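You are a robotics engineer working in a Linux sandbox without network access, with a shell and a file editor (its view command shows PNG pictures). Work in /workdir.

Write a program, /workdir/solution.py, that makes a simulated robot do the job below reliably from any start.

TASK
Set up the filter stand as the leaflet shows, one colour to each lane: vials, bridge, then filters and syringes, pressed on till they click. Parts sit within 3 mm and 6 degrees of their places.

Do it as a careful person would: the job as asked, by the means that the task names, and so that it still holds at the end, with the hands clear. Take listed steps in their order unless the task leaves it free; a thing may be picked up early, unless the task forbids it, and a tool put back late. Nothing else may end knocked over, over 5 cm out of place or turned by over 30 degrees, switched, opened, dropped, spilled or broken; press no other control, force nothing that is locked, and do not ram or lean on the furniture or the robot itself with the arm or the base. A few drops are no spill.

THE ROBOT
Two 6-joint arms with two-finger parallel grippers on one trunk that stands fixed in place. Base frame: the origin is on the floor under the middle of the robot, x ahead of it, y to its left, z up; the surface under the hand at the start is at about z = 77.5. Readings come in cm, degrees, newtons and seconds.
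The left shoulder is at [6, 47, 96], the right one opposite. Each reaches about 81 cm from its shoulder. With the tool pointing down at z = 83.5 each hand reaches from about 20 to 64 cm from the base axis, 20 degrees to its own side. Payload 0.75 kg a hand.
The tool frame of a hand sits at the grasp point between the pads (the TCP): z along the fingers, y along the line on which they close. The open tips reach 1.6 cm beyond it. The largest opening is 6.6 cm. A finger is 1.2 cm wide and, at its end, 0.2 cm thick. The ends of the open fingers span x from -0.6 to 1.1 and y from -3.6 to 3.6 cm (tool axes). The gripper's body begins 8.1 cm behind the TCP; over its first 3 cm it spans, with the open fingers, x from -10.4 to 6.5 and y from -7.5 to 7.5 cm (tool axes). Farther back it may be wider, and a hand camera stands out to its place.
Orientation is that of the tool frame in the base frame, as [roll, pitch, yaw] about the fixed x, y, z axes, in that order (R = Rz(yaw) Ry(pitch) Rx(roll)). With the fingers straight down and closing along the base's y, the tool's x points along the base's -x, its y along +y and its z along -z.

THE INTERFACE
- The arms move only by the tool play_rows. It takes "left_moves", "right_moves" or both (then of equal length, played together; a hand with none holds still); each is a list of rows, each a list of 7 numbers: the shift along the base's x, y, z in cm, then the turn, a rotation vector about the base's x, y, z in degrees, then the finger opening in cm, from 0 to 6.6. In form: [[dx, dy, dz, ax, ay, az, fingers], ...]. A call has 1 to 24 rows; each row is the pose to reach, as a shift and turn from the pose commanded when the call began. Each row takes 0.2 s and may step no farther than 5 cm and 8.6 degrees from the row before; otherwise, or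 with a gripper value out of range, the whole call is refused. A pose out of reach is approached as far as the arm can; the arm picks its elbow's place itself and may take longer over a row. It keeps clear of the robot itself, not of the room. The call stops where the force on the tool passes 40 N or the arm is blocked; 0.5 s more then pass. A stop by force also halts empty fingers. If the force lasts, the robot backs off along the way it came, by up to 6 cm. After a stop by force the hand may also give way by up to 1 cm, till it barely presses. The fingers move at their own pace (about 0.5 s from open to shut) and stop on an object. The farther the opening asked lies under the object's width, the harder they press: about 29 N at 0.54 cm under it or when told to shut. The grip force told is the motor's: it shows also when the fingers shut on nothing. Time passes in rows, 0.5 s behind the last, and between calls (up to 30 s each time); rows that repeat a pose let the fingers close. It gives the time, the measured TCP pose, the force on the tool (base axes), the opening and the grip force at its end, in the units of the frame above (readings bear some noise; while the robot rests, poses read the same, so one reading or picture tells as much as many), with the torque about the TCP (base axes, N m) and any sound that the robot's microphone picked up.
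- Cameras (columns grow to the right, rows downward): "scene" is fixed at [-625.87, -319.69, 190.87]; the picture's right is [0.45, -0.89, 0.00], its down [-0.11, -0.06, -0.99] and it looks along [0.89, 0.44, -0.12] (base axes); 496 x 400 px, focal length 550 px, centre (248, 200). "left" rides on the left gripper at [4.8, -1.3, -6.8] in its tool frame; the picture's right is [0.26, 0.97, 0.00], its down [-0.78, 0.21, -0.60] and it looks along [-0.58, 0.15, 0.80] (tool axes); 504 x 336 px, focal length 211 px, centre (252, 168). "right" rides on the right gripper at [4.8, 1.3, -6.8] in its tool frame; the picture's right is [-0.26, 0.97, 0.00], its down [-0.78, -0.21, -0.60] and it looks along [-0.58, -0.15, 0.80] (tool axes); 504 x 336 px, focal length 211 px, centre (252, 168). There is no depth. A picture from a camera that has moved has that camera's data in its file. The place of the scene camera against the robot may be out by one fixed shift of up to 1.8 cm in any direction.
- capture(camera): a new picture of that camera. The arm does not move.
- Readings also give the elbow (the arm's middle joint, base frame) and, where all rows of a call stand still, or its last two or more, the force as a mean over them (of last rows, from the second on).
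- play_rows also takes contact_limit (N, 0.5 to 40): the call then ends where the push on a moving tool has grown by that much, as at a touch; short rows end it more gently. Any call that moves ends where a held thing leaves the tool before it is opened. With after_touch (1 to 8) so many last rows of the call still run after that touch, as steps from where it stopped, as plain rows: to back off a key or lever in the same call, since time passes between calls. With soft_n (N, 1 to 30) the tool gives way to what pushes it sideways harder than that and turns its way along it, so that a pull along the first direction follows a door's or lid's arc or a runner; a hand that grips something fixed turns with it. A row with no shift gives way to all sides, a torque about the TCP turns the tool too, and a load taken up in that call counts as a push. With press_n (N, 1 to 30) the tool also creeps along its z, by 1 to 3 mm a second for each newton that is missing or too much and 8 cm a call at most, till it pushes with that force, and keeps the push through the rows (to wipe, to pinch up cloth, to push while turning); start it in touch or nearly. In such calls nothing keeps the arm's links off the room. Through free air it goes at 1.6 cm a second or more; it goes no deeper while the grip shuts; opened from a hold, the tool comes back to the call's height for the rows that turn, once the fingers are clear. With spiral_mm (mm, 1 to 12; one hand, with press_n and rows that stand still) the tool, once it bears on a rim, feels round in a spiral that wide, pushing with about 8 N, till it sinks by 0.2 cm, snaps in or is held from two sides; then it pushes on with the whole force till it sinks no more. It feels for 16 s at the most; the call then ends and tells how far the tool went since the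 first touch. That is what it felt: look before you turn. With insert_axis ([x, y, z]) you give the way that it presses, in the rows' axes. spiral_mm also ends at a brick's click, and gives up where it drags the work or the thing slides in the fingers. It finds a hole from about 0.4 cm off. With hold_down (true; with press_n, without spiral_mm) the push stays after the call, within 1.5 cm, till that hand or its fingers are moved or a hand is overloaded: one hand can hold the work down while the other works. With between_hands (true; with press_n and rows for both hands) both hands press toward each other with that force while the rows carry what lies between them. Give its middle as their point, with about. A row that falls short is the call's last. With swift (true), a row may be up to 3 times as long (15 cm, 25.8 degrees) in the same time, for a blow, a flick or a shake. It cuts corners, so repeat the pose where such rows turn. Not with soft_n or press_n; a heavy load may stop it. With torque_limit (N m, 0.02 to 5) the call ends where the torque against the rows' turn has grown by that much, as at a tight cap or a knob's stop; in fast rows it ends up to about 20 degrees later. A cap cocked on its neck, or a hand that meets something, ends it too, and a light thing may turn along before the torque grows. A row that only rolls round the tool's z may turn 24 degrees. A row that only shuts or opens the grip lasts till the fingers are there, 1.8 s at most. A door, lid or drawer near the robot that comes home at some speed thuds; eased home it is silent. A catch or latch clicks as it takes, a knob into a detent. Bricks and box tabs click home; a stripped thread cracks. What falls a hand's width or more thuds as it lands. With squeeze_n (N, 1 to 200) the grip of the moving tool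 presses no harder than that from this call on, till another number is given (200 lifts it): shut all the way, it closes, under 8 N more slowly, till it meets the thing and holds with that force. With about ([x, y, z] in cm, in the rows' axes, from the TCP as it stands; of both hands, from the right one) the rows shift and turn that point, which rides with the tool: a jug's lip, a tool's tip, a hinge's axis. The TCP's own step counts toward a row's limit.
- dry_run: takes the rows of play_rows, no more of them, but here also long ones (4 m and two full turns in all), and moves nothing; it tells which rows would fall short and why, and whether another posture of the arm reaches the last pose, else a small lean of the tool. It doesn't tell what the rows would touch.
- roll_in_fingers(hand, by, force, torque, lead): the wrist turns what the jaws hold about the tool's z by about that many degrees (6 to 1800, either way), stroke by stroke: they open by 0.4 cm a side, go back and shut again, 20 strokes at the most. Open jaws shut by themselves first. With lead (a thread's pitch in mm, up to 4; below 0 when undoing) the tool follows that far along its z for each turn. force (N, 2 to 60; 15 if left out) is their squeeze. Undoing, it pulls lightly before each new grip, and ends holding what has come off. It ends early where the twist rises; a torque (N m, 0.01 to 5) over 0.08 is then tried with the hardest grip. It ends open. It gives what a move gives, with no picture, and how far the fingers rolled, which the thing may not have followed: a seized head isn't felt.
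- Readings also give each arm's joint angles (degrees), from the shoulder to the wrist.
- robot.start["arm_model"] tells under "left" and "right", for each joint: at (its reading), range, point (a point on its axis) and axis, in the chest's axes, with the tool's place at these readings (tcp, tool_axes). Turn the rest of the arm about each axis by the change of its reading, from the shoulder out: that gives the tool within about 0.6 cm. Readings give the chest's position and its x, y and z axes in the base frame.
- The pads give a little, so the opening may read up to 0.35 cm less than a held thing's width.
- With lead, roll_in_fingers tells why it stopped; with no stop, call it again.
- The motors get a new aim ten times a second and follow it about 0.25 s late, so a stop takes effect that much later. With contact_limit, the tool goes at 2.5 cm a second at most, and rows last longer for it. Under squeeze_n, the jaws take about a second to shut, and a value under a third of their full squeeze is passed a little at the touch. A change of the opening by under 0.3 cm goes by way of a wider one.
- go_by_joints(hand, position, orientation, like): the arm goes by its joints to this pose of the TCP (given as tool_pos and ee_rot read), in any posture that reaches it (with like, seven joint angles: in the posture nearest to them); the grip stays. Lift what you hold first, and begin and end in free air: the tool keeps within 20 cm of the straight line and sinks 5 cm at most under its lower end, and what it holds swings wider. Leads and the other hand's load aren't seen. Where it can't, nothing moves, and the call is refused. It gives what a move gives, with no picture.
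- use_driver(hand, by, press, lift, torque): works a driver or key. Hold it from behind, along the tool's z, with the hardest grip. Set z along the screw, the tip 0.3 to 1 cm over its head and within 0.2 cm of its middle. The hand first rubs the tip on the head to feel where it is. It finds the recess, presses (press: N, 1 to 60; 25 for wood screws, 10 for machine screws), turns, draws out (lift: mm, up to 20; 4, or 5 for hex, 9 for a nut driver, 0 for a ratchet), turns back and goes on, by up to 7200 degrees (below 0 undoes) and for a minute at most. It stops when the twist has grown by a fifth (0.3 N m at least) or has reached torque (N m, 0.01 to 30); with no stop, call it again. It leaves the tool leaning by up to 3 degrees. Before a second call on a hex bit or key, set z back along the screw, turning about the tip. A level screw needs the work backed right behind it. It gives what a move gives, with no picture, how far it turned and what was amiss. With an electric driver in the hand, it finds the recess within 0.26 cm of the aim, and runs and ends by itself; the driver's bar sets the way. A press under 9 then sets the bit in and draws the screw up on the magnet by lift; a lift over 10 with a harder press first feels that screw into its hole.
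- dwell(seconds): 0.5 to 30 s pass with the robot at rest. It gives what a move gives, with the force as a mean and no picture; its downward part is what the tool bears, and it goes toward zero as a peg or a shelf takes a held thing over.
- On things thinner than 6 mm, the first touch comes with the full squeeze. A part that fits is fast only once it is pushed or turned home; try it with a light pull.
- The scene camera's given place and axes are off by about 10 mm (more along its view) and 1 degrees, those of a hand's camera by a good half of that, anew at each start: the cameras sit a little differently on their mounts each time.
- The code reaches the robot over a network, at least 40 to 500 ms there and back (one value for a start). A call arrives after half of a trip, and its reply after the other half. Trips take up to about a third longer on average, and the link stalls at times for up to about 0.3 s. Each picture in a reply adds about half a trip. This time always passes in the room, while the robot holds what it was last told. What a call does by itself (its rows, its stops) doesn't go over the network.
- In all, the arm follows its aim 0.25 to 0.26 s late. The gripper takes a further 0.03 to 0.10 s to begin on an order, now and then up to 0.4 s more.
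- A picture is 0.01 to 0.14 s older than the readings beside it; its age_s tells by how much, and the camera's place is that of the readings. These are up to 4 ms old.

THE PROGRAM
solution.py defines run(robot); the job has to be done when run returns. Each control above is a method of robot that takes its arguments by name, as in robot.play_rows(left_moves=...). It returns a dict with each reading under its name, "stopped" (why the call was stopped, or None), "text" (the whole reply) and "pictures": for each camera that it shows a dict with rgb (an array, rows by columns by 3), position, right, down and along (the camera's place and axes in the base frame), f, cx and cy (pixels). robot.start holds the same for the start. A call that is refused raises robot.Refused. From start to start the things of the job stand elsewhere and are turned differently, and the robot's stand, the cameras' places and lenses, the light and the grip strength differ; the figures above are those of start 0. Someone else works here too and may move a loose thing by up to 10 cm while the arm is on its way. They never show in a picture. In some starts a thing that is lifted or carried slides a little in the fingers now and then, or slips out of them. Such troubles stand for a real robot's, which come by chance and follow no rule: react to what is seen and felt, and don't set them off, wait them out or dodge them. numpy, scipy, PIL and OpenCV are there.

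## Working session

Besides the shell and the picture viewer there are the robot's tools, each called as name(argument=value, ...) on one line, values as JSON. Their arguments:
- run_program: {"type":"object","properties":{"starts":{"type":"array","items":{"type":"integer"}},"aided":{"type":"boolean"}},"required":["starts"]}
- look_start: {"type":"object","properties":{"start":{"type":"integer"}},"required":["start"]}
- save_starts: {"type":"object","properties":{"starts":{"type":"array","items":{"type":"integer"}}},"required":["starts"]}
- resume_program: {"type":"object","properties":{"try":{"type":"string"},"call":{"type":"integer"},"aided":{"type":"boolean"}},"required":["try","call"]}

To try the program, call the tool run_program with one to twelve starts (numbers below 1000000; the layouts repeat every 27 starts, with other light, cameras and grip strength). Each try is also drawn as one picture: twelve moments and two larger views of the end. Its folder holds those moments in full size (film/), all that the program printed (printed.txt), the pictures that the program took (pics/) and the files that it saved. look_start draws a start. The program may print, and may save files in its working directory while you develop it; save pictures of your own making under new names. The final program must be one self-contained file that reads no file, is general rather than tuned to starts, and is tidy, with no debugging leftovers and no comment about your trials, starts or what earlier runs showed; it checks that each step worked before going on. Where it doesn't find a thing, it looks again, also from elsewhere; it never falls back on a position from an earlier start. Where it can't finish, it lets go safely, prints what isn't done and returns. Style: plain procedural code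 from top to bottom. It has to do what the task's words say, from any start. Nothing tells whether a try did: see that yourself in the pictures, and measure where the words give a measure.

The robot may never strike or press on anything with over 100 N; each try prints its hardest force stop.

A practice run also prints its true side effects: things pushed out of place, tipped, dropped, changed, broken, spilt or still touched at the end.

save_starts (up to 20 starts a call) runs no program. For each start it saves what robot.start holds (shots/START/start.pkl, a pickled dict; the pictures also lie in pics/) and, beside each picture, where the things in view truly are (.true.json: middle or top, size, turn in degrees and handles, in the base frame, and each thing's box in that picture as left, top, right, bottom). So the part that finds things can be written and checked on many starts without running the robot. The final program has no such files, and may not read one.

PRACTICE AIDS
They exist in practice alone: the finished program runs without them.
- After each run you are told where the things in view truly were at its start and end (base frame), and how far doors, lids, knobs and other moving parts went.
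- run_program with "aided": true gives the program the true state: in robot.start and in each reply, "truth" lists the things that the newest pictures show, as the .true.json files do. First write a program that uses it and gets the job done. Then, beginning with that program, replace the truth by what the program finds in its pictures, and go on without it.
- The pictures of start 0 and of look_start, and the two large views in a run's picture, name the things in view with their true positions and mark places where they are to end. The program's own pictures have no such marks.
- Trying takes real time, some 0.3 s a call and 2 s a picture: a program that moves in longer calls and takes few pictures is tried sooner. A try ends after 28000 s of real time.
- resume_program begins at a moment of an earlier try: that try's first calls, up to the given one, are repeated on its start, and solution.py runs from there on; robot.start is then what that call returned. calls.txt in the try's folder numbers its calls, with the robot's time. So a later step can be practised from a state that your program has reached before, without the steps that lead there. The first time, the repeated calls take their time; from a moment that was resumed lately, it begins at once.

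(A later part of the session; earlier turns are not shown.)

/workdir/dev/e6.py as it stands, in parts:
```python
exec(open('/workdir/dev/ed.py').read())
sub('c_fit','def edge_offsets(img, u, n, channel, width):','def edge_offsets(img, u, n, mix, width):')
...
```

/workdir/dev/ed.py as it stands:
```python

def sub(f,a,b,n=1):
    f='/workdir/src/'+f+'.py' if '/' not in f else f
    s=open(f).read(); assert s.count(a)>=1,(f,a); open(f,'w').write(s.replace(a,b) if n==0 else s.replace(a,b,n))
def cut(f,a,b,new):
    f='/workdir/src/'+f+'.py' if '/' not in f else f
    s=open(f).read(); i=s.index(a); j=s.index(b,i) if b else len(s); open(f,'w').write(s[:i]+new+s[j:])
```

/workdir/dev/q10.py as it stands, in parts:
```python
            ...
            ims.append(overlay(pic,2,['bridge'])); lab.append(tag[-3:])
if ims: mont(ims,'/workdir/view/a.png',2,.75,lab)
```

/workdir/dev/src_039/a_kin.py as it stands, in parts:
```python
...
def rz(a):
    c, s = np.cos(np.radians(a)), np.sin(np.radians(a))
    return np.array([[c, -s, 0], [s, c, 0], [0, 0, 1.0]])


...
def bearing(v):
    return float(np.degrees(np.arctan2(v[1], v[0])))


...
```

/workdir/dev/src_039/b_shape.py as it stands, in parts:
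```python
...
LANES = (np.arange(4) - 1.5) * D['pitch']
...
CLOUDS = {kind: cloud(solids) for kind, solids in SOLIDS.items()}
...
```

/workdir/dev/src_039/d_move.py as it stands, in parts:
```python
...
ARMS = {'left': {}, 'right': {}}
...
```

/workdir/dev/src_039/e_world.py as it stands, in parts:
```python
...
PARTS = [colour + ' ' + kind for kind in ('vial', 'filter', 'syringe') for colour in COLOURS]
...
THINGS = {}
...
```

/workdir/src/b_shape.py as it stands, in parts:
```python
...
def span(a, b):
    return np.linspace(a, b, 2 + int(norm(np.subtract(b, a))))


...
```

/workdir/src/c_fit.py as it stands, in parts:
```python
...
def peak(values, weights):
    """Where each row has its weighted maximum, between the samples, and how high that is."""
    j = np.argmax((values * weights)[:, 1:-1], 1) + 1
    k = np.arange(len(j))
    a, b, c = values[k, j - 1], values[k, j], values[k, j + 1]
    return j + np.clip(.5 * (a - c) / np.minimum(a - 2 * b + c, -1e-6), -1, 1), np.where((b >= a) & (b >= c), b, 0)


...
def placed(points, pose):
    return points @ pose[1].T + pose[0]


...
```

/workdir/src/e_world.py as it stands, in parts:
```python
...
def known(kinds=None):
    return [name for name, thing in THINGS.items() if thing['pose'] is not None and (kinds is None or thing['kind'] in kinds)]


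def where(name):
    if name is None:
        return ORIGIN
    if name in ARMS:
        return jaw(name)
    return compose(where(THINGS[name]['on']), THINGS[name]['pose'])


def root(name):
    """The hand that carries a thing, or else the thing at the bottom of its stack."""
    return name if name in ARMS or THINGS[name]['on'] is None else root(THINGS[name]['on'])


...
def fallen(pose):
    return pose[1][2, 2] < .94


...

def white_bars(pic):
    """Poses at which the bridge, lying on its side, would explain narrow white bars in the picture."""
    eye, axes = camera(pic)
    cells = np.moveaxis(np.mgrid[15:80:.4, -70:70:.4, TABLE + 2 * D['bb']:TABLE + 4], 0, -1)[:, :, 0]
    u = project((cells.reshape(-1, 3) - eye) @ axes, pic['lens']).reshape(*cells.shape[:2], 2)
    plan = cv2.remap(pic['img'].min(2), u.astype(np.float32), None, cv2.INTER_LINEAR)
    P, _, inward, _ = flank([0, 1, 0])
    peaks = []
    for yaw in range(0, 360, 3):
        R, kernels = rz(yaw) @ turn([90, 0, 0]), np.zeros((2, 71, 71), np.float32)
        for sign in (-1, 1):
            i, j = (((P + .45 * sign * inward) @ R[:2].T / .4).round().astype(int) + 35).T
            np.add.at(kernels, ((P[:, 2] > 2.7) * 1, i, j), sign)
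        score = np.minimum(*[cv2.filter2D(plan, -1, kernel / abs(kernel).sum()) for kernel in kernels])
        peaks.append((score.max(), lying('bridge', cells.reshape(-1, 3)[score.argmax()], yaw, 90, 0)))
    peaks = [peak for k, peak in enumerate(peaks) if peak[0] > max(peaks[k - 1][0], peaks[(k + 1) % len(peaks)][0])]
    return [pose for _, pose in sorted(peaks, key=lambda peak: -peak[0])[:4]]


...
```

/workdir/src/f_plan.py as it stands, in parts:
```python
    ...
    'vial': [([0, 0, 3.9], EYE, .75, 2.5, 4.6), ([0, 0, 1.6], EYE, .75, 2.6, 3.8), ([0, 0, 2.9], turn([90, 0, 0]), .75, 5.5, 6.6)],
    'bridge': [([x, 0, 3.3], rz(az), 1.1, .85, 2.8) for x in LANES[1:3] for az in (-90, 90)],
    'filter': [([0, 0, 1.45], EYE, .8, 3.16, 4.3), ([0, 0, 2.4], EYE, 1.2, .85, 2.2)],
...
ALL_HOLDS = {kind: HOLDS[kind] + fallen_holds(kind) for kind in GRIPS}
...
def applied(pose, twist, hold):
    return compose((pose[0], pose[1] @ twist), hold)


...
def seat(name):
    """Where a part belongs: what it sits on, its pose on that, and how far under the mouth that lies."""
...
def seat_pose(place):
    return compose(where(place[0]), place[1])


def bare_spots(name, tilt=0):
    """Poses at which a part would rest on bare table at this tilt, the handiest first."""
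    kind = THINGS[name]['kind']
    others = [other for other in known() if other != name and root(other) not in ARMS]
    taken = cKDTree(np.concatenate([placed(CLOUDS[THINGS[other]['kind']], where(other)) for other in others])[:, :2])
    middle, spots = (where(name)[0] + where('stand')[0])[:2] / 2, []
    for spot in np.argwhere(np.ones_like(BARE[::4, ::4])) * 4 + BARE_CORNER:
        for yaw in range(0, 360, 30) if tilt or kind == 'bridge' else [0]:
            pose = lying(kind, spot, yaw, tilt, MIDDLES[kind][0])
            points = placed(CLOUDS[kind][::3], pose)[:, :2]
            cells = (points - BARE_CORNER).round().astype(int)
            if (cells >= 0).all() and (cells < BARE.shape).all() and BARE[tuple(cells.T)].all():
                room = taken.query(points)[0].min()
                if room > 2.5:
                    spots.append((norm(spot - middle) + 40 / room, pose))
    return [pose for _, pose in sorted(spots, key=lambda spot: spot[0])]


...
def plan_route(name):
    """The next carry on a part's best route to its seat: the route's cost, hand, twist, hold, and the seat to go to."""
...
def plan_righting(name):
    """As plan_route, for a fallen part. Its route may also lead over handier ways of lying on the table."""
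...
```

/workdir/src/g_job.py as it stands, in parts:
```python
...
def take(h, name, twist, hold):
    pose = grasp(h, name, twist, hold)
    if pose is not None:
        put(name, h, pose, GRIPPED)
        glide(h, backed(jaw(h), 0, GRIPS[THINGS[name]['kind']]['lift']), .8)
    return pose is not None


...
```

```bash
cd /workdir && cat > /tmp/e.py <<'E'
exec(open('/workdir/dev/ed.py').read())
sub('f_plan',"[([x, 0, 3.3], rz(az), 1.1, .85, 2.8) for x in LANES[1:3] for az in (-90, 90)]","[([x, 0, 3.57], rz(az), 1.0, .85, 2.8) for x in LANES[1:3] for az in (-90, 90)]")
sub('f_plan',"""    others = [other for other in known() if other != name and root(other) not in ARMS]
    taken = cKDTree(np.concatenate([placed(CLOUDS[THINGS[other]['kind']], where(other)) for other in others])[:, :2])
    middle, spots = (where(name)[0] + where('stand')[0])[:2] / 2, []
""","""    taken, middle, spots = clutter(name), (where(name)[0] + where('stand')[0])[:2] / 2, []
""")
sub('e_world','''def white_bars(pic):''','''def clutter(name):
    """A search tree of the spots on the table that other things take."""
    others = [other for other in known() if other != name and root(other) not in ARMS]
    points = [placed(CLOUDS[THINGS[other]['kind']], where(other))[:, :2] for other in others]
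    return cKDTree(np.concatenate(points + [np.zeros((1, 2))]))


def white_bars(pic):''')
sub('e_world',"np.mgrid[15:80:.4,","np.mgrid[15:72:.4,")
sub('e_world',"""    peaks = [peak for k, peak in enumerate(peaks) if peak[0] > max(peaks[k - 1][0], peaks[(k + 1) % len(peaks)][0])]
    return [pose for _, pose in sorted(peaks, key=lambda peak: -peak[0])[:4]]
""","""    peaks = [top for k, top in enumerate(peaks) if top[0] > max(peaks[k - 1][0], peaks[(k + 1) % len(peaks)][0])]
    taken, deck = clutter('bridge'), span([-10, 0, 2.2], [10, 0, 2.2])
    return [pose for _, pose in sorted(peaks, key=lambda top: -top[0]) if np.median(taken.query(placed(deck, pose)[:, :2])[0]) > 1][:4]
""")
E
python3 /tmp/e.py; cat >> dev/q10.py <<'E'
E
python3 - <<'E'
s=open('/workdir/dev/q10.py').read()
s=s.replace("if ims: mont","""        if '038' in tag:
            for m in PARTS[:4]: THINGS[m].update(on='stand',pose=seat(m)[1])
        n='bridge'
        for leg in range(4):
            t=time.time(); cost,h,tw,k,pl=plan_righting(n) if fallen(where(n)) else plan_route(n)
            if not h: print('NO PLAN',time.time()-t); break
            g=seat_pose(pl); H=ALL_HOLDS[n][k]['pose']; A=applied(where(n),tw,H)
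            print('   %.0f %s hold'%(cost,h),H[0],H[1][:,2],'world z',A[1][:,2],'x',A[1][:,0],'->',pl[0],g[0],'yaw %.0f'%bearing(g[1][:,0]),g[1][2],'%.0fs'%(time.time()-t))
            if pl[0]: break
            THINGS[n]['pose']=g
if ims: mont""")
open('/workdir/dev/q10.py','w').write(s)
E
python3 dev/q10.py 037_start137 038_start173 038_start166 > /tmp/o1 & python3 dev/q10.py 038_start175  038_start170 > /tmp/o2; wait; cat /tmp/o1 /tmp/o2
```

```text
037_start137 [([38.0, 4.0, 79.1], 165.0, 90)]
   2 [37.9  4.2 79.2] yaw -15 m 0.86 n 36 score 19
   3 [37.8  4.2 79.3] yaw -15 m 0.89 n 54 score 33
   4 [41.3  3.3 79.1] yaw -15 m 0.72 n 41 score 11
 t 9
 -> [37.84  4.22 79.14] -14.695414771905153 [0. 1. 0.] [0.27 0.17 0.21 1.25 0.35 0.32]
   20 right hold [2.5  0.68 4.35] [ 0.   -0.82 -0.57] world z [ 0.15  0.55 -0.82] x [0.21 0.79 0.57] -> None [30.  -8.  77.5] yaw -90 [0. 0. 1.] 87s
   3 left hold [-2.83  0.    2.61] [ 0.47  0.   -0.88] world z [-0.   -0.47 -0.88] x [ 0.    0.88 -0.47] -> stand [57.58  2.39 84.59] yaw -68 [0. 0. 1.] 0s
038_start173 [([28.7, 1.1, 79.1], 37.0, 90)]
   4 [29.   0.8 78.9] yaw 37 m 0.90 n 73 score 48
   7 [28.9  0.9 79.1] yaw 37 m 0.96 n 52 score 45
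   8 [29.   0.9 78.9] yaw 37 m 0.97 n 38 score 34
   16 [29.   0.9 78.9] yaw 37 m 0.90 n 78 score 50
   19 [29.   0.9 79. ] yaw 37 m 0.86 n 61 score 33
   19 [29.6  0.3 79.2] yaw -143 m 0.72 n 55 score 15
   20 [29.   0.8 79. ] yaw 37 m 0.98 n 45 score 41
   23 [57.2  2.8 78.8] yaw 170 m 0.75 n 59 score 18
 t 27
 -> [28.99  0.87 78.93] 36.926793202157725 [0. 1. 0.] [0.26 0.07 0.19 0.88 0.33 0.16]
   28 right hold [-2.5   0.78  4.25] [-0.   -0.57 -0.82] world z [-0.49  0.65 -0.58] x [ 0.35 -0.46 -0.82] -> None [30.  12.  77.5] yaw 90 [0. 0. 1.] 39s
   6 left hold [-3.26  0.    2.32] [ 0.62 -0.   -0.79] world z [ 0.    0.62 -0.79] x [0.   0.79 0.62] -> stand [57.84  0.08 84.59] yaw -10 [0. 0. 1.] 0s
038_start166 [([37.1, 43.4, 1.7], -167.0, 144)]
   7 [54.   9.4 78.9] yaw -79 m 0.78 n 51 score 19
   8 [71.5 18.9 78.7] yaw 92 m 0.74 n 43 score 13
   20 [54.3 10.1 77.9] yaw 102 m 0.75 n 52 score 17
 t 23
038_start175 [([40.9, -0.1, 79.1], 96.0, 90)]
   1 [70.8 41.6 79.3] yaw 92 m 0.72 n 56 score 15
   4 [40.9  0.  79.3] yaw 96 m 0.83 n 52 score 24
   7 [54.9  2.4 78.9] yaw -85 m 0.79 n 37 score 14
   7 [55.   3.5 78.3] yaw 95 m 0.73 n 43 score 12
   8 [41.1 -0.2 79.1] yaw 96 m 0.81 n 70 score 31
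   9 [41.1 -0.2 79. ] yaw 96 m 0.87 n 68 score 39
   11 [41.1 -0.1 79.1] yaw 96 m 0.85 n 67 score 35
   16 [41.2 -0.3 79. ] yaw 96 m 0.92 n 54 score 38
   20 [41.2 -0.3 79. ] yaw 96 m 0.82 n 71 score 31
   21 [41.1 -0.3 79. ] yaw 96 m 0.78 n 62 score 24
   23 [40.9 -0.5 79.3] yaw 95 m 0.85 n 58 score 31
   23 [41.7 -0.4 79.2] yaw -85 m 0.74 n 54 score 16
 t 31
 -> [41.14 -0.24 79.02] 95.72074484158382 [-0.    1.    0.01] [0.19 0.04 0.22 0.59 0.33 0.14]
   26 left hold [2.5  1.02 3.73] [ 0.   -1.    0.09] world z [ 0.1   0.01 -1.  ] x [-0.99 -0.1  -0.1 ] -> None [40.6  29.58 79.1 ] yaw 150 [0. 1. 0.] 68s
   17 left hold [-2.5   0.88  4.1 ] [-0.   -0.71 -0.71] world z [-0.35 -0.61 -0.71] x [ 0.35  0.61 -0.71] -> None [34.  28.  77.5] yaw -90 [0. 0. 1.] 63s
   2 left hold [2.8  0.   2.58] [-0.34  0.   -0.94] world z [ 0.    0.34 -0.94] x [-0.   -0.94 -0.34] -> stand [51.72  1.61 84.58] yaw 97 [-0. -0.  1.] 0s
038_start170 [([55.2, -9.7, 80.8], -146.0, 169)]
 t 25
```

```bash
cd /workdir && ls && wc -l src/*.py && cat mk.sh && cat src/a_kin.py src/b_shape.py
```

```text
dev
mk.sh
pics
runs
shots
solution.py
src
start0
view
  115 src/a_kin.py
  192 src/b_shape.py
  112 src/c_fit.py
  148 src/d_move.py
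  559 src/e_world.py
  340 src/f_plan.py
  368 src/g_job.py
 1834 total
#!/bin/sh
cd /workdir; cat src/*.py > solution.py; [ "$1" = final ] || cat dev/tail.py >> solution.py; python3 -c "compile(open('solution.py').read(),'s','exec')"
import heapq
import itertools
import re

import numpy as np
import cv2
from scipy.spatial import ConvexHull, cKDTree
from scipy.spatial.transform import Rotation as Rot

SIDE = {'left': 1.0, 'right': -1.0}
UPPER, CRANK, FORE, HAND = 30.0, 5.955, 30.0, 19.975
LONG = float(np.hypot(UPPER, CRANK))
LIMITS = np.array([[-170, 170], [-100, 68], [8, 172], [-168, 168], [-100, 121], [-168, 168]])
TABLE = 77.5
UP = np.array([0.0, 0.0, 1.0])
EYE = np.eye(3)


def rz(a):
    c, s = np.cos(np.radians(a)), np.sin(np.radians(a))
    return np.array([[c, -s, 0], [s, c, 0], [0, 0, 1.0]])


def ry(a):
    c, s = np.cos(np.radians(a)), np.sin(np.radians(a))
    return np.array([[c, 0, s], [0, 1.0, 0], [-s, 0, c]])


def turn(v):
    return cv2.Rodrigues(np.radians(np.asarray(v, float)))[0]


def unturn(R):
    return Rot.from_matrix(R).as_rotvec(degrees=True)


def wrap(a):
    return (a + 180) % 360 - 180


def norm(v):
    return float(np.linalg.norm(v))


def bearing(v):
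    return float(np.degrees(np.arctan2(v[1], v[0])))


def shoulder(h):
    return np.array([6.0, 47 * SIDE[h], 96.0])


def tool_rot(az, tilt):
    """Fingers leaning by tilt from straight down toward the bearing az, closing level."""
    return rz(az) @ ry(-tilt) @ np.diag([-1.0, 1.0, -1.0])


def chain(h, q):
    """TCP, tool axes, and the points and axes of the six joints."""
    s = -SIDE[h]
    R0 = rz(s * q[0])
    R1 = R0 @ ry(q[1])
    R2 = R1 @ ry(q[2])
    R3 = R2 @ rz(s * q[3])
    R = R3 @ ry(q[4]) @ rz(s * q[5])
    base = shoulder(h)
    elbow = base + R1 @ [CRANK, 0, UPPER]
    wrist = elbow + FORE * R2[:, 2]
    points = np.array([base, base, elbow, wrist, wrist, wrist])
    axes = np.array([s * UP, R0[:, 1], R0[:, 1], s * R2[:, 2], R3[:, 1], s * R[:, 2]])
    return wrist + HAND * R[:, 2], R, points, axes


def jacobian(h, q):
    """Shift (cm) and turn (degrees) of the tool for a degree of each joint."""
    p, R, points, axes = chain(h, q)
    return np.vstack([np.radians(np.cross(axes, p - points)).T, axes.T])


def joints(h, p, R):
    s = -SIDE[h]
    w = p - R[:, 2] * HAND - shoulder(h)
    az = bearing(w)
    bend = np.arccos(np.clip((w @ w - LONG ** 2 - FORE ** 2) / (2 * LONG * FORE), -1, 1))
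    crank = np.degrees(np.arctan2(CRANK, UPPER))
    q1 = np.degrees(np.arctan2(np.hypot(w[0], w[1]), w[2])
                    - np.arctan2(FORE * np.sin(bend), LONG + FORE * np.cos(bend))) - crank
    q2 = np.degrees(bend) + crank
    M = (rz(az) @ ry(q1 + q2)).T @ R
    a, c = bearing(M[:, 2]), bearing([-M[2, 0], M[2, 1]])
    b = np.degrees(np.arccos(np.clip(M[2, 2], -1, 1)))
    return np.array([s * az, q1, q2, s * a, b, s * c])


def loads(h, q):
    """How much of the arm's weight bears on each joint."""
    p, R, points, axes = chain(h, q)
    arm = p - 12 * R[:, 2] - points
    return (axes[:, 1] * arm[:, 0] - axes[:, 0] * arm[:, 1]) / [1, 50, 30, 8, 8, 8]


def true_pose(h, q, cal):
    """Where the jaws really are at the joint readings q: offsets, sag, base shift, jaw offset."""
    p, R = chain(h, q + cal[:6] + cal[6:12] * loads(h, q))[:2]
    return p + cal[12:15] + R @ cal[15:18], R @ turn(cal[18:21])


def aim(h, p, R, cal):
    """The joint readings at which the jaws really are at p, R."""
    a, A = p, R
    for _ in range(4):
        q = joints(h, a, A)
        b, B = true_pose(h, q, cal)
        a, A = a + p - b, R @ B.T @ A
    return joints(h, a, A)


# ---------------------------------------------------------------- shapes of the things

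COLOURS = ['red', 'yellow', 'green', 'blue']
BRIGHT, DARK = 4, 5
CHANNELS = np.array([[1, -.5, -.5], [.5, .5, -1], [-.5, 1, -.5], [-.6, -.4, 1], [1 / 3] * 3, [-1 / 3] * 3], np.float32)
D = dict(pitch=5.0, slot=5.2, pin=11.3, plate=1.9, sa=12.83, sb=4.82, well=1.49, pw=1.6, py0=-4.3, py1=-2.1,
         deck=2.82, ba=12.61, bb=1.61, bw=1.6, bh=1.4, eye=.43, port=3.6,
         vr=1.42, v0=1.33, v1=4.52, fr=1.645, f0=1.0, f1=1.9, ff=.09, fz=1.9, fw=1.05, f2=2.8,
         sr=.875, s0=4.874, s1=8.455, rod=.54, s2=9.3, s3=11.877, thumb=.928, s4=12.11,
         pr=.764, p0=3.694, br=.852, b0=.986, tr=.213, t0=.07, ka=10.62, kb=3.22, fb=2.0, yb=4.8)
LANES = (np.arange(4) - 1.5) * D['pitch']
SLOTS = (np.arange(4) - 1.5) * D['slot']


def hull(points):
    """A convex solid: its planes, middle, radius and points."""
    points = np.array(points, float)
    middle = (points.min(0) + points.max(0)) / 2
    planes = np.unique(ConvexHull(points).equations.round(6), axis=0)
    return planes, middle, np.linalg.norm(points - middle, axis=1).max(), points


def span(a, b):
    return np.linspace(a, b, 2 + int(norm(np.subtract(b, a))))


def hexahedron(corners):
    corners = np.array(corners, float)
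    wires = [span(corners[i], corners[i + k]) for k in (1, 2, 4) for i in range(8) if not i & k]
    return (*hull(corners)[:3], np.concatenate(wires))


def box(a, b, z0, z1, x=0.0, y=0.0):
    return hexahedron([[x + i * a, y + j * b, z] for i in (-1, 1) for j in (-1, 1) for z in (z0, z1)])


def rod(r, z0, z1, x=0.0):
    return hull([[x + r * np.cos(a), r * np.sin(a), z] for a in np.arange(16) * np.pi / 8 for z in span(z0, z1)])


def cloud(solids):
    points = np.concatenate([solid[3] for solid in solids])
    return points[np.unique(np.round(points / .7), axis=0, return_index=True)[1]]


SOLIDS = {
    'stand': [box(12.85, 4.85, 0, 1.88)] + [rod(r, 1.9, z, x) for x in (-11.3, 11.3) for r, z in ((.75, 7.2), (.4, 10.1))],
    'bridge': [box(12.6, 1.6, 1.6, 2.82)] + [box(1.3, 1.6, 0, 1.6, x) for x in (-11.3, 11.3)] + [rod(.5, 2.8, 3.6, x) for x in LANES],
    'vial': [rod(1.4, 1.4, 4.5), rod(1.4, 0, 5.7)],
    'filter': [rod(1.57, 1.15, 1.9), rod(.5, 1.8, 2.8), rod(.2, 0, 1.0)],
    'syringe': [rod(.84, 4.9, 8.4), rod(.44, 8.2, 12.0), rod(.8, 12.0, 12.1), rod(.7, 1.2, 3.7), rod(1.3, 8.8, 9.05),
                rod(.84, 1.1, 4.9), rod(.2, 0, 1.0)],
    'filter block': [box(10.6, 3.2, 0, 2.0)],
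    'syringe block': [box(10.6, 3.2, 0, 4.8)],
    'monitor': [box(18.3, 3.2, 4.5, 36.3, 0, .5), box(10, 9.8, 0, 2.5, 0, 2.8)],
}
CLOUDS = {kind: cloud(solids) for kind, solids in SOLIDS.items()}


def side(a, b, n, inward, channel):
    """Edge samples: points, tangents, the way into the feature, and the colour channel it shows in."""
    a, b = np.array(a, float), np.array(b, float)
    t = .12 + .76 * (np.arange(n) + .5) / n
    return a + t[:, None] * (b - a), np.tile((b - a) / norm(b - a), (n, 1)), np.tile(np.array(inward, float), (n, 1)), np.full(n, channel)


def frame(x0, x1, y0, y1, z, channel, n=6, m=6):
    return [side([x0, y0, z], [x1, y0, z], n, [0, 1, 0], channel), side([x0, y1, z], [x1, y1, z], n, [0, -1, 0], channel),
            side([x0, y0, z], [x0, y1, z], m, [1, 0, 0], channel), side([x1, y0, z], [x1, y1, z], m, [-1, 0, 0], channel)]


def ring(x, z, r, n, channel, way=1):
    a = np.arange(n) * 2 * np.pi / n
    u = np.c_[np.cos(a), np.sin(a), 0 * a]
    return [x, 0, z] + r * u, np.cross(UP, u), -way * u, np.full(n, channel)


def drum(r, z0, z1, channel, eye, n=40, m=8, ends=(0, 1), capped=True):
    """The outline of an upright cylinder, or of a mere sleeve, as seen from eye."""
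    out = []
    for end in ends:
        z = (z0, z1)[end]
        P, T, I, K = ring(0, z, r, n, channel)
        wall = ((P - eye) * I).sum(1) > 0
        cap = capped and (eye[2] > z if end else eye[2] < z)
        I = I if cap else np.tile(UP * (-1 if end else 1), (n, 1))
        out.append([v[wall != cap] for v in (P, T, I, K)])
    d = np.hypot(eye[0], eye[1])
    for s in (-1, 1) if d > 1.05 * r else ():
        a = np.arctan2(eye[1], eye[0]) + s * np.arccos(r / d)
        u = np.array([np.cos(a), np.sin(a), 0])
        out.append(side(r * u + z0 * UP, r * u + z1 * UP, m, -u, channel))
    return out


def rounded(parts, fillet, eye):
    """An outline grown by the radius of its rounded edges."""
    P, T, I, K = (np.concatenate(v) for v in zip(*parts))
    n = np.cross(T, P - eye)
    n *= -np.sign((n * I).sum(1))[:, None] / np.linalg.norm(n, axis=1, keepdims=True)
    return [(P + fillet * n, T, -n, K)]


def slab(a, b, z, eye):
    """The outline of a white block on the dark table."""
    out = []
    for u, v in (([a, 0, 0], [0, b, 0]), ([-a, 0, 0], [0, b, 0]), ([0, b, 0], [a, 0, 0]), ([0, -b, 0], [a, 0, 0])):
        u, v = np.array(u), np.array(v)
        near = (eye - u) @ u > 0
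        lift = 0 if near else z
        out.append(side(u - v + lift * UP, u + v + lift * UP, int(2.5 * norm(v)), UP if near else -u / norm(u), BRIGHT))
    return out


def flank(eye):
    """The outline of one side of the bridge, which shows white when it has fallen on the other."""
    half = [(D['ba'], D['deck']), (D['ba'], 0), (10, 0), (10, 1.6)]
    corners = np.array([[x, np.sign(eye[1]) * D['bb'], z] for x, z in half + [(-x, z) for x, z in half[::-1]]])
    parts = [side(a, b, 4 + int(norm(b - a)), np.cross([0, 1, 0], b - a) / norm(b - a), BRIGHT)
             for a, b in zip(corners, np.roll(corners, -1, 0))]
    return [np.concatenate(v) for v in zip(*parts)]


def outline(kind, colour, eye):
    if kind == 'stand':
        parts = frame(-D['sa'], D['sa'], -D['sb'], D['sb'], D['plate'], BRIGHT, 24, 10)
        for k, x in enumerate(LANES):
            parts += frame(x - D['pw'], x + D['pw'], D['py0'], D['py1'], D['plate'] + .04, k)
            parts.append(ring(x, D['plate'], D['well'], 20, DARK))
    elif kind == 'bridge':
        parts = frame(-D['ba'], D['ba'], -D['bb'], D['bb'], D['deck'], BRIGHT, 24, 4)
        parts += [ring(x, D['deck'], D['eye'], 12, DARK) for x in (-D['pin'], D['pin'])]
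        for k, x in enumerate(LANES):
            parts += frame(x - D['bw'], x + D['bw'], -D['bh'], D['bh'], D['deck'] + .02, k)
    elif kind == 'vial':
        parts = drum(D['vr'], D['v0'], D['v1'], colour, eye, 48, 12, capped=False)
    elif kind == 'filter':
        parts = rounded(drum(D['fr'] - D['ff'], D['f0'] + D['ff'], D['f1'] - D['ff'], colour, eye, 56, 3), D['ff'], eye)
        if eye[2] > D['f1'] + .15 * np.hypot(eye[0], eye[1]):
            parts.append(ring(0, D['fz'], D['fw'], 24, colour, -1))
    elif kind == 'syringe':
        parts = drum(D['sr'], D['s0'], D['s1'], colour, eye, 24, 14, (0, 1) if eye[2] < D['s1'] else (0,), False)
        parts += drum(D['rod'], D['s2'], D['s3'], colour, eye, 0, 10, ())
        parts += drum(D['thumb'], D['s3'], D['s4'], colour, eye, 28, 1)
        parts += drum(D['pr'], D['p0'], 4.5, DARK, eye, 20, 0, (0,), False)
        parts += drum(D['br'], D['b0'], 4.5, BRIGHT, eye, 24, 12, (0,), False)
        parts += drum(D['tr'], D['t0'], .7, BRIGHT, eye, 10, 3, (0,), False)
    else:
        z, r = (D['fb'], .6) if kind == 'filter block' else (D['yb'], .98)
        parts = slab(D['ka'], D['kb'], z, eye) + [ring(x, z, r, 16, DARK) for x in SLOTS]
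    return [np.concatenate(v) for v in zip(*parts)]


def finger_corners(opening, s, back):
    """Inner and outer corners of one finger, so far behind its end, in the jaw frame."""
    y = opening / 2
    return np.array([[x, s * (y + w), 1.51 - back] for x in (-.249 - .357 * back, .74 + .202 * back)
                     for w in (.007 + .099 * back, .192 + .436 * back)])


def fingers(opening, length):
    return [hexahedron(np.r_[finger_corners(opening, s, 0), finger_corners(opening, s, length)]) for s in (-1, 1)]


def finger_outline(opening):
    parts = []
    for s in (-1, 1):
        tip, mid, far = (finger_corners(opening, s, back) for back in (0, 4.2, 5.5))
        if opening > 2.5:
            parts += [side(tip[0], far[0], 24, [.3, s, 0], DARK), side(tip[0], tip[2], 8, [0, s, -1], DARK)]
        parts.append(side(tip[3], mid[3], 24, [-1, 0, -.2], DARK))
    return [np.concatenate(v) for v in zip(*parts)]


def hidden(eye, points, solids, slack):
    """Which points lie behind one of the solids, these grown by slack."""
    out = np.zeros(len(points), bool)
    rays = points - eye
    length = (rays ** 2).sum(1)
    for planes, middle, radius, _ in solids:
        t = np.clip(rays @ (middle - eye) / length, 0, 1)
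        near = np.flatnonzero(((eye + t[:, None] * rays - middle) ** 2).sum(1) < (radius + max(slack, 0)) ** 2)
        if len(near):
            gap = planes[:, :3] @ eye + planes[:, 3] - slack
            rate = rays[near] @ planes[:, :3].T
            t = -gap / np.where(abs(rate) < 1e-9, 1e-9, rate)
            enter = np.where(rate <= -1e-9, t, 0).max(1)
            leave = np.where(rate > -1e-9, t, 1).min(1)
            out[near] |= np.maximum(enter, 0) < np.minimum(leave, 1 - .25 / np.sqrt(length[near]))
    return out
```

```bash
cd /workdir && cat src/g_job.py
```

```text
# ---------------------------------------------------------------- looking

ROUND = [(23, 44, 104, 0, 12), (27, 28, 108, 8, 20), (24, 16, 104, 0, 0), (33, 3, 106, -48, 10), (37, 12, 105, -12, 14),
         (35, 15, 103, 30, 14), HOME]
SECOND_ROUND = [(30, 62, 106, 10, 10), (40, 45, 108, 0, 10), (44, 25, 110, 0, 12), (39, 7, 108, -25, 20), (20, 12, 104, -70, -8)]
WOBBLE = {'hand': [.02, .02, .02, .3, .3, .3], 'bridge': [.04, .04, .02, .8, .05, .15]}


def capture(h):
    pic = picture(h, ROBOT['it'].capture(camera=h)['pictures'][h])
    ARMS[h].update(q=pic['q'], picture=pic)
    return pic


def look(h, wanted=None):
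    """Takes a picture and updates all that shows in it. Tells of each thing: seen, missing (False) or out of sight (None)."""
    pic = capture(h)
    age(pic)
    if 'bridge' in known() and THINGS['bridge']['ends'] < np.inf and THINGS['bridge']['on'] != 'stand':
        tell_lanes(pic)
    if carried(h):
        loosen(carried(h), WOBBLE['hand'])
        notice_slip(pic, carried(h))
    seen, before = dict.fromkeys(NAMES), {name: where(name)[0] for name in known()}
    names = [name for name in known() if name != 'monitor' and norm(before[name] - camera(pic)[0]) < 55]
    seen.update({name: track(pic, name) for name in names})
    for name in names:
        thing = THINGS[name]
        if seen[name] is False or (name == wanted and not seen[name]):
            seen[name] = ((thing['on'] is None and thing['kind'] in REST and refind(pic, name, 13))
                          or (name not in PARTS and root(name) in SUPPORTS and not seen[root(name)] and retrack(pic, name))
                          or track(pic, name, FAINT))
    for kind in ('filter', 'syringe'):
        follow_block(kind, before, seen)
    return seen


def park(h):
    return norm(jaw(h)[0] - view_pose(h, HOME)[0]) < 4 or travel(h, view_pose(h, HOME))


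def survey():
    """Both hands look over the table from above; the pictures give the things' places and the arms' errors."""
    pics = []
    for h, arm in ARMS.items():
        follow(h, eased(h, [arm['q'], aim(h, *view_pose(h, HOME), arm['cal'])]))
        synchronise(h)
    for h, arm in ARMS.items():
        for view in ROUND:
            follow(h, eased(h, [arm['q'], aim(h, *view_pose(h, view), arm['cal'])]))
            pics.append(capture(h))
        find_fingers(h, pics[-len(ROUND):])
    begin_belief()
    study(pics)
    for kind in ('filter', 'syringe'):
        place_block(kind)
    place_monitor(pics)
    map_table(pics)
    for pic in pics:
        age(pic)
        for name in known(SUPPORTS[1:]):
            track(pic, name)


def search(name):
    """Looks for a thing from many places, first with the hand that is nearer to where it last was."""
    last, pics = where(name)[0] if name in known() else shoulder('left'), []
    for views in (ROUND, SECOND_ROUND):
        for h in sorted(ARMS, key=lambda h: norm(last - shoulder(h))):
            park(OTHER[h])
            for view in views:
                if travel(h, view_pose(h, view)):
                    if look(h, name)[name]:
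                        return True
                    pics.append(ARMS[h]['picture'])
            if recover(name, pics, 130):
                return True
    return recover(name, pics, 45)


# ---------------------------------------------------------------- taking and fitting one part

SEATED = {'vial': [.06, .06, .05, 1.5, 1.5, .01], 'bridge': [.08, .08, .05, 2, .2, .4],
          'filter': [.03, .03, .05, 1, 1, .01], 'syringe': [.05, .05, .05, 1.5, 1.5, .01]}
SNAPPING = ('filter', 'syringe')
FEEL = [(0, 0), (0, 0), (.15, 0), (-.15, 0), (0, .15), (0, -.15)]


def holding(h):
    return ARMS[h]['opening'] > .4


def draw_back(h, kind):
    start = jaw(h)
    near, far = backed(start, 1, GRIPS[kind]['up'] / 4), backed(start, 4, GRIPS[kind]['up'])
    return follow(h, straight(h, start, near, .5) + straight(h, near, far, 1.5))


def viewpoint(h, target, near, rises, tried):
    """A pose by the given one, and unlike those tried, from which the camera sees the target."""
    arm, now = ARMS[h], ARMS[h]['q']
    opening, level = arm['grip'] or arm['opening'], np.cross(near[1][:, 1], UP)
    worn, scene = outfit(opening, carried(h)), surroundings(h)
    best = -3 * WORST, None
    for back, aside, up, nod in itertools.product((0, 3, 5.5, 8), (0, -3, 3, -7, 7), rises, (0, 12, 24, 36)):
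        pose = near[0] - back * level + aside * near[1][:, 1] + up * UP, near[1] @ ry(nod)
        cost = 2 * norm(pose[0] - near[0]) + nod + strain(h, pose)
        cost += 60 * sum(norm(pose_gap(pose, other) / [4, 4, 4, 20, 20, 20]) < 1 for other in tried)
        if -cost > best[0] and min(gaps(h, pose, worn, scene)) > .8:
            arm['q'] = aim(h, *pose, arm['cal'])
            pic = dict(arm['picture'], q=arm['q'], fingers=fingers(opening, 7.5))
            count = len(viewer(pic, target)(relation(pic, target)[0])[0])
            best = max(best, (min(count - 60, 0) - cost, pose), key=lambda option: option[0])
    arm['q'] = now
    return best[1]


def sight(h, target, near, rises):
    """Looks from up to three places by a pose till the target shows. Gives the names of the things that were seen."""
    tried, seen = [], set()
    while len(tried) < 3 and target not in seen:
        tried.append(viewpoint(h, target, near, rises, tried))
        if tried[-1] is None:
            break
        if travel(h, tried[-1]):
            seen |= {name for name, shown in look(h, root(target)).items() if shown}
    return seen


def unmoved(planned, pose):
    return norm(pose_gap(planned, pose) / [1.8, 1.8, 1.8, 10, 10, 10]) < 1


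def grasp(h, name, twist, hold):
    """Shuts the fingers on a thing with this hold, after two looks at it. Gives its pose in them, or None."""
    kind = THINGS[name]['kind']
    grip, planned = GRIPS[kind], applied(where(name), twist, hold['pose'])
    ARMS[h]['grip'] = hold['wide']
    if name not in sight(h, name, backed(planned, 3, 0), (6, 9)) and THINGS[name]['on'] is None:
        search(name)
        return None
    goal = applied(where(name), twist, hold['pose'])
    if not unmoved(planned, goal) or not travel(h, backed(goal, 4, grip['up'])) or look(h, name)[name] is False:
        return None
    goal = applied(where(name), twist, hold['pose'])
    if not unmoved(planned, goal):
        return None
    near, above = backed(goal, 1, .3 + grip['up'] / 6), backed(goal, 0, .25)
    if follow(h, straight(h, jaw(h), near, 1) + straight(h, near, above, .4)):
        centre(h, np.zeros(3), goal[0], .12)
        for _ in range(3):
            if jaw(h)[0][2] - goal[0][2] > .1:
                sink(h, min(.6, jaw(h)[0][2] - goal[0][2]))
        pose = compose(invert(jaw(h)), where(name))
        set_grip(h, 0)
        if holding(h) and abs(ARMS[h]['opening'] - hold['width']) < .55:
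            pose[0][1] -= applied(pose, twist, hold['pose'])[0][1]
            return pose
        set_grip(h, hold['wide'])
    draw_back(h, kind)
    return None


def take(h, name, twist, hold):
    pose = grasp(h, name, twist, hold)
    if pose is not None:
        put(name, h, pose, GRIPPED)
        glide(h, backed(jaw(h), 0, GRIPS[THINGS[name]['kind']]['lift']), .8)
    return pose is not None


def lower(h, name, mouth, depth):
    """Lowers a part into a mouth in small steps, till it snaps in or is so deep in it. Gives False if it sticks."""
    lag, snaps = 0, SOUNDS.count('snap')
    for _ in range(18):
        if where(name)[0][2] > mouth[2] + .1 and lag < .4:
            centre(h, THINGS[name]['pose'][0], mouth, .07)
        z = where(name)[0][2]
        step = np.clip(z - mouth[2] - .2, .25, .6)
        if not sink(h, step):
            return False
        height = where(name)[0][2] - mouth[2]
        fall = z - mouth[2] - height
        lag = 0 if height > 0 and fall > .7 * step else max(0, lag + step - fall)
        if SOUNDS.count('snap') > snaps or height < -depth:
            return True
        if lag > (1.1 if depth > 1 or height > .3 else .8):
            break
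    return False


def snap_in(h, name, spot, dip):
    snaps = SOUNDS.count('snap')
    lower(h, name, spot + dip * UP, dip + .6)
    return SOUNDS.count('snap') > snaps


def set_down(h, name, spot, dip, pose):
    """Lowers a part that doesn't snap into its seat, and on till it stands."""
    if dip and not lower(h, name, spot + dip * UP, .35):
        return False
    glide(h, backed(pose, 0, .15), .3)
    for _ in range(3):
        if where(name)[0][2] - spot[2] > .12:
            sink(h, .2)
    return where(name)[0][2] - spot[2] < .35


def let_go(h, name, place):
    kind, pose = THINGS[name]['kind'], where(name)
    set_grip(h, min(6.6, ARMS[h]['opening'] + GRIPS[kind]['loose'] - GRIPS[kind]['width']))
    if place[0] == seat(name)[0]:
        put(name, *place[:2], SEATED[kind])
    else:
        set_loose(name, pose, np.array([.06, .06, 1, 1, 1, .1]))
    if kind in SNAPPING:
        loosen('bridge', WOBBLE['bridge'])
    draw_back(h, kind)


def fit_part(h, name, place, offsets):
    """Carries the part in the hand to a seat and fits it there. Gives False if it is still held, or lost."""
    kind, (parent, _, dip) = THINGS[name]['kind'], place
    snapping = kind in SNAPPING and parent == seat(name)[0]
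    level = .15 if snapping else dip
    for offset in offsets:
        twist = best_twist(h, kind, seat_pose(place), invert(THINGS[name]['pose']), GRIPS[kind]['loose'], surroundings(h))[1]
        if twist is None or not holding(h):
            return False

        def jaws(rise):
            return backed(applied(seat_pose(place), twist, invert(THINGS[name]['pose'])), 0, rise)

        def hover():
            return swung(h, jaws(level), dip + .8 - level)
        planned = hover()
        seen = sight(h, parent, planned, (4, 8) if kind == 'vial' else (1.5, 4)) if parent else set()
        if parent and not seen & {parent, THINGS[parent]['on'], root(parent)}:
            if not holding(h) or root(parent) != 'stand' or not search('stand'):
                return False
            if not unmoved(planned, hover()) or not travel(h, jaws(dip + 3)):
                continue
        if not holding(h) or not unmoved(planned, hover()) or not (parent or travel(h, jaws(4))):
            continue
        above = backed(hover(), 0, 1)
        follow(h, straight(h, jaw(h), above, 1.5) + straight(h, above, hover(), .4))
        if not holding(h) or not (look(h, name)[name] or name in seen) or not unmoved(planned, hover()):
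            continue
        if norm(pose_gap(jaw(h), hover()) / [.6, .6, .6, 1.2, 1.2, 1.2]) > 1:
            glide(h, hover(), .4)
            look(h, name)
        shift = rz(bearing(jaw(h)[1][:, 1])) @ np.r_[offset, 0]
        spot = seat_pose(place)[0] + shift
        seated = snap_in(h, name, spot, dip) if snapping else set_down(h, name, spot, dip, (jaws(0)[0] + shift, jaws(0)[1]))
        if seated and holding(h):
            let_go(h, name, place)
            return True
        glide(h, jaws(dip + 1.3), .5)
    return False


def lay_down(h, name):
    """The last resort: lowers whatever the hand still holds till it meets bare table, and opens."""
    above = jaw(h)
    for spot in bare_spots(name)[:12] if holding(h) else []:
        R = tool_rot(bearing(spot[0] - shoulder(h)), 0)
        pose = spot[0] + (.1 - (outfit(ARMS[h]['opening'], name)[1] @ R[2]).min()) * UP, R
        if travel(h, backed(pose, 0, 5)):
            above = jaw(h)
            glide(h, pose, .5)
            break
    THINGS[name].update(on=None, pose=None)
    set_grip(h, min(6.6, max(4, ARMS[h]['opening'] + 2)))
    glide(h, above)


def put_away(h, name):
    """Frees the hand of a part that wouldn't go to its seat."""
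    kind, scene = THINGS[name]['kind'], surroundings(h)
    places = (place for place in spare_seats(name)[:80]
              if best_twist(h, kind, seat_pose(place), invert(THINGS[name]['pose']), GRIPS[kind]['loose'], scene)[1] is not None)
    if not any(holding(h) and fit_part(h, name, place, FEEL[:3]) for place in itertools.islice(places, 2)):
        lay_down(h, name)


def confirm(h, name):
    """Looks whether a part that was let go is where it should be. If it shows nowhere, it counts as lost."""
    if name in known() and not look(h, name)[name] and name not in sight(h, name, jaw(h), (2, 5)) and not search(name):
        THINGS[name].update(on=None, pose=None)


def open_joints():
    """How many of the fitted filters and syringes haven't clicked home, or have popped loose since."""
    fitted = [name for name in known(SNAPPING) if THINGS[name]['on'] == seat(name)[0]]
    return len(fitted) - SOUNDS.count('snap') + SOUNDS.count('pop')


def press_again(name):
    """Grips a fitted part and presses it down till a joint clicks."""
    kind, options = THINGS[name]['kind'], []
    for h in ARMS:
        scene = surroundings(h, name, (view_pose(OTHER[h], HOME), 6.6))
        for hold in [upright_hold(kind, tilt) for tilt in (57, 64, 51, 70)]:
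            cost, twist = best_twist(h, kind, where(name), hold['pose'], hold['wide'], scene)
            options.append((cost + .5 * len(options), h, twist, hold))
    cost, h, twist, hold = min(options, key=lambda option: option[0])
    if twist is not None and park(OTHER[h]) and grasp(h, name, twist, hold) is not None:
        for _ in range(4):
            if open_joints() > 0:
                sink(h, .2)
        let_go(h, name, seat(name))


def mend(colours):
    """A filter may pop loose as its syringe clicks in. Presses the parts of these lanes again till all joints hold."""
    for kind, colour in itertools.product(('filter', 'filter', 'syringe', 'filter'), colours):
        if open_joints() > 0 and colour + ' ' + kind not in unfinished(kind):
            press_again(colour + ' ' + kind)


def deliver(name):
    """One carry of a part toward its seat."""
    cost, h, twist, k, place = plan_righting(name) if fallen(where(name)) else plan_route(name)
    taken, joints_open = False, open_joints()
    if h is not None:
        park(OTHER[h])
        taken = take(h, name, twist, ALL_HOLDS[THINGS[name]['kind']][k])
    if not taken or not fit_part(h, name, place, FEEL):
        FAILURES.append((name, h, k))
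    if carried(h) and taken:
        put_away(h, name)
    if taken:
        confirm(h, name)
    if open_joints() > joints_open:
        mend(name.split()[:1])


def unfinished(kind):
    return [name for name in NAMES if THINGS[name]['kind'] == kind and THINGS[name]['on'] != seat(name)[0]]


def failures(name):
    return sum(failure[0] == name for failure in FAILURES)


def run(robot):
    ROBOT['it'] = robot
    begin(robot.start)
    survey()
    for _ in range(45):
        step = next(filter(None, map(unfinished, GRIPS)), [])
        names = [name for name in step if failures(name) < 5]
        if not names or failures('stand') > 1:
            break
        missing = [name for name in ['stand'] + names if name not in known()]
        if not missing:
            tipped = [name for name in names if fallen(where(name))]
            order = tipped + best_order([name for name in names if name not in tipped])
            deliver(min(order, key=lambda name: failures(name) // 2))
        elif not search(missing[0]):
            FAILURES.extend([(missing[0], None, None)] * 3)
    mend(COLOURS)
    for h in ARMS:
        park(h)
    left = [name for kind in GRIPS for name in unfinished(kind)] + ['a joint that popped loose'] * (open_joints() > 0)
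    print('Not fitted: ' + ', '.join(left) if left else 'The filter stand is set up.')
```

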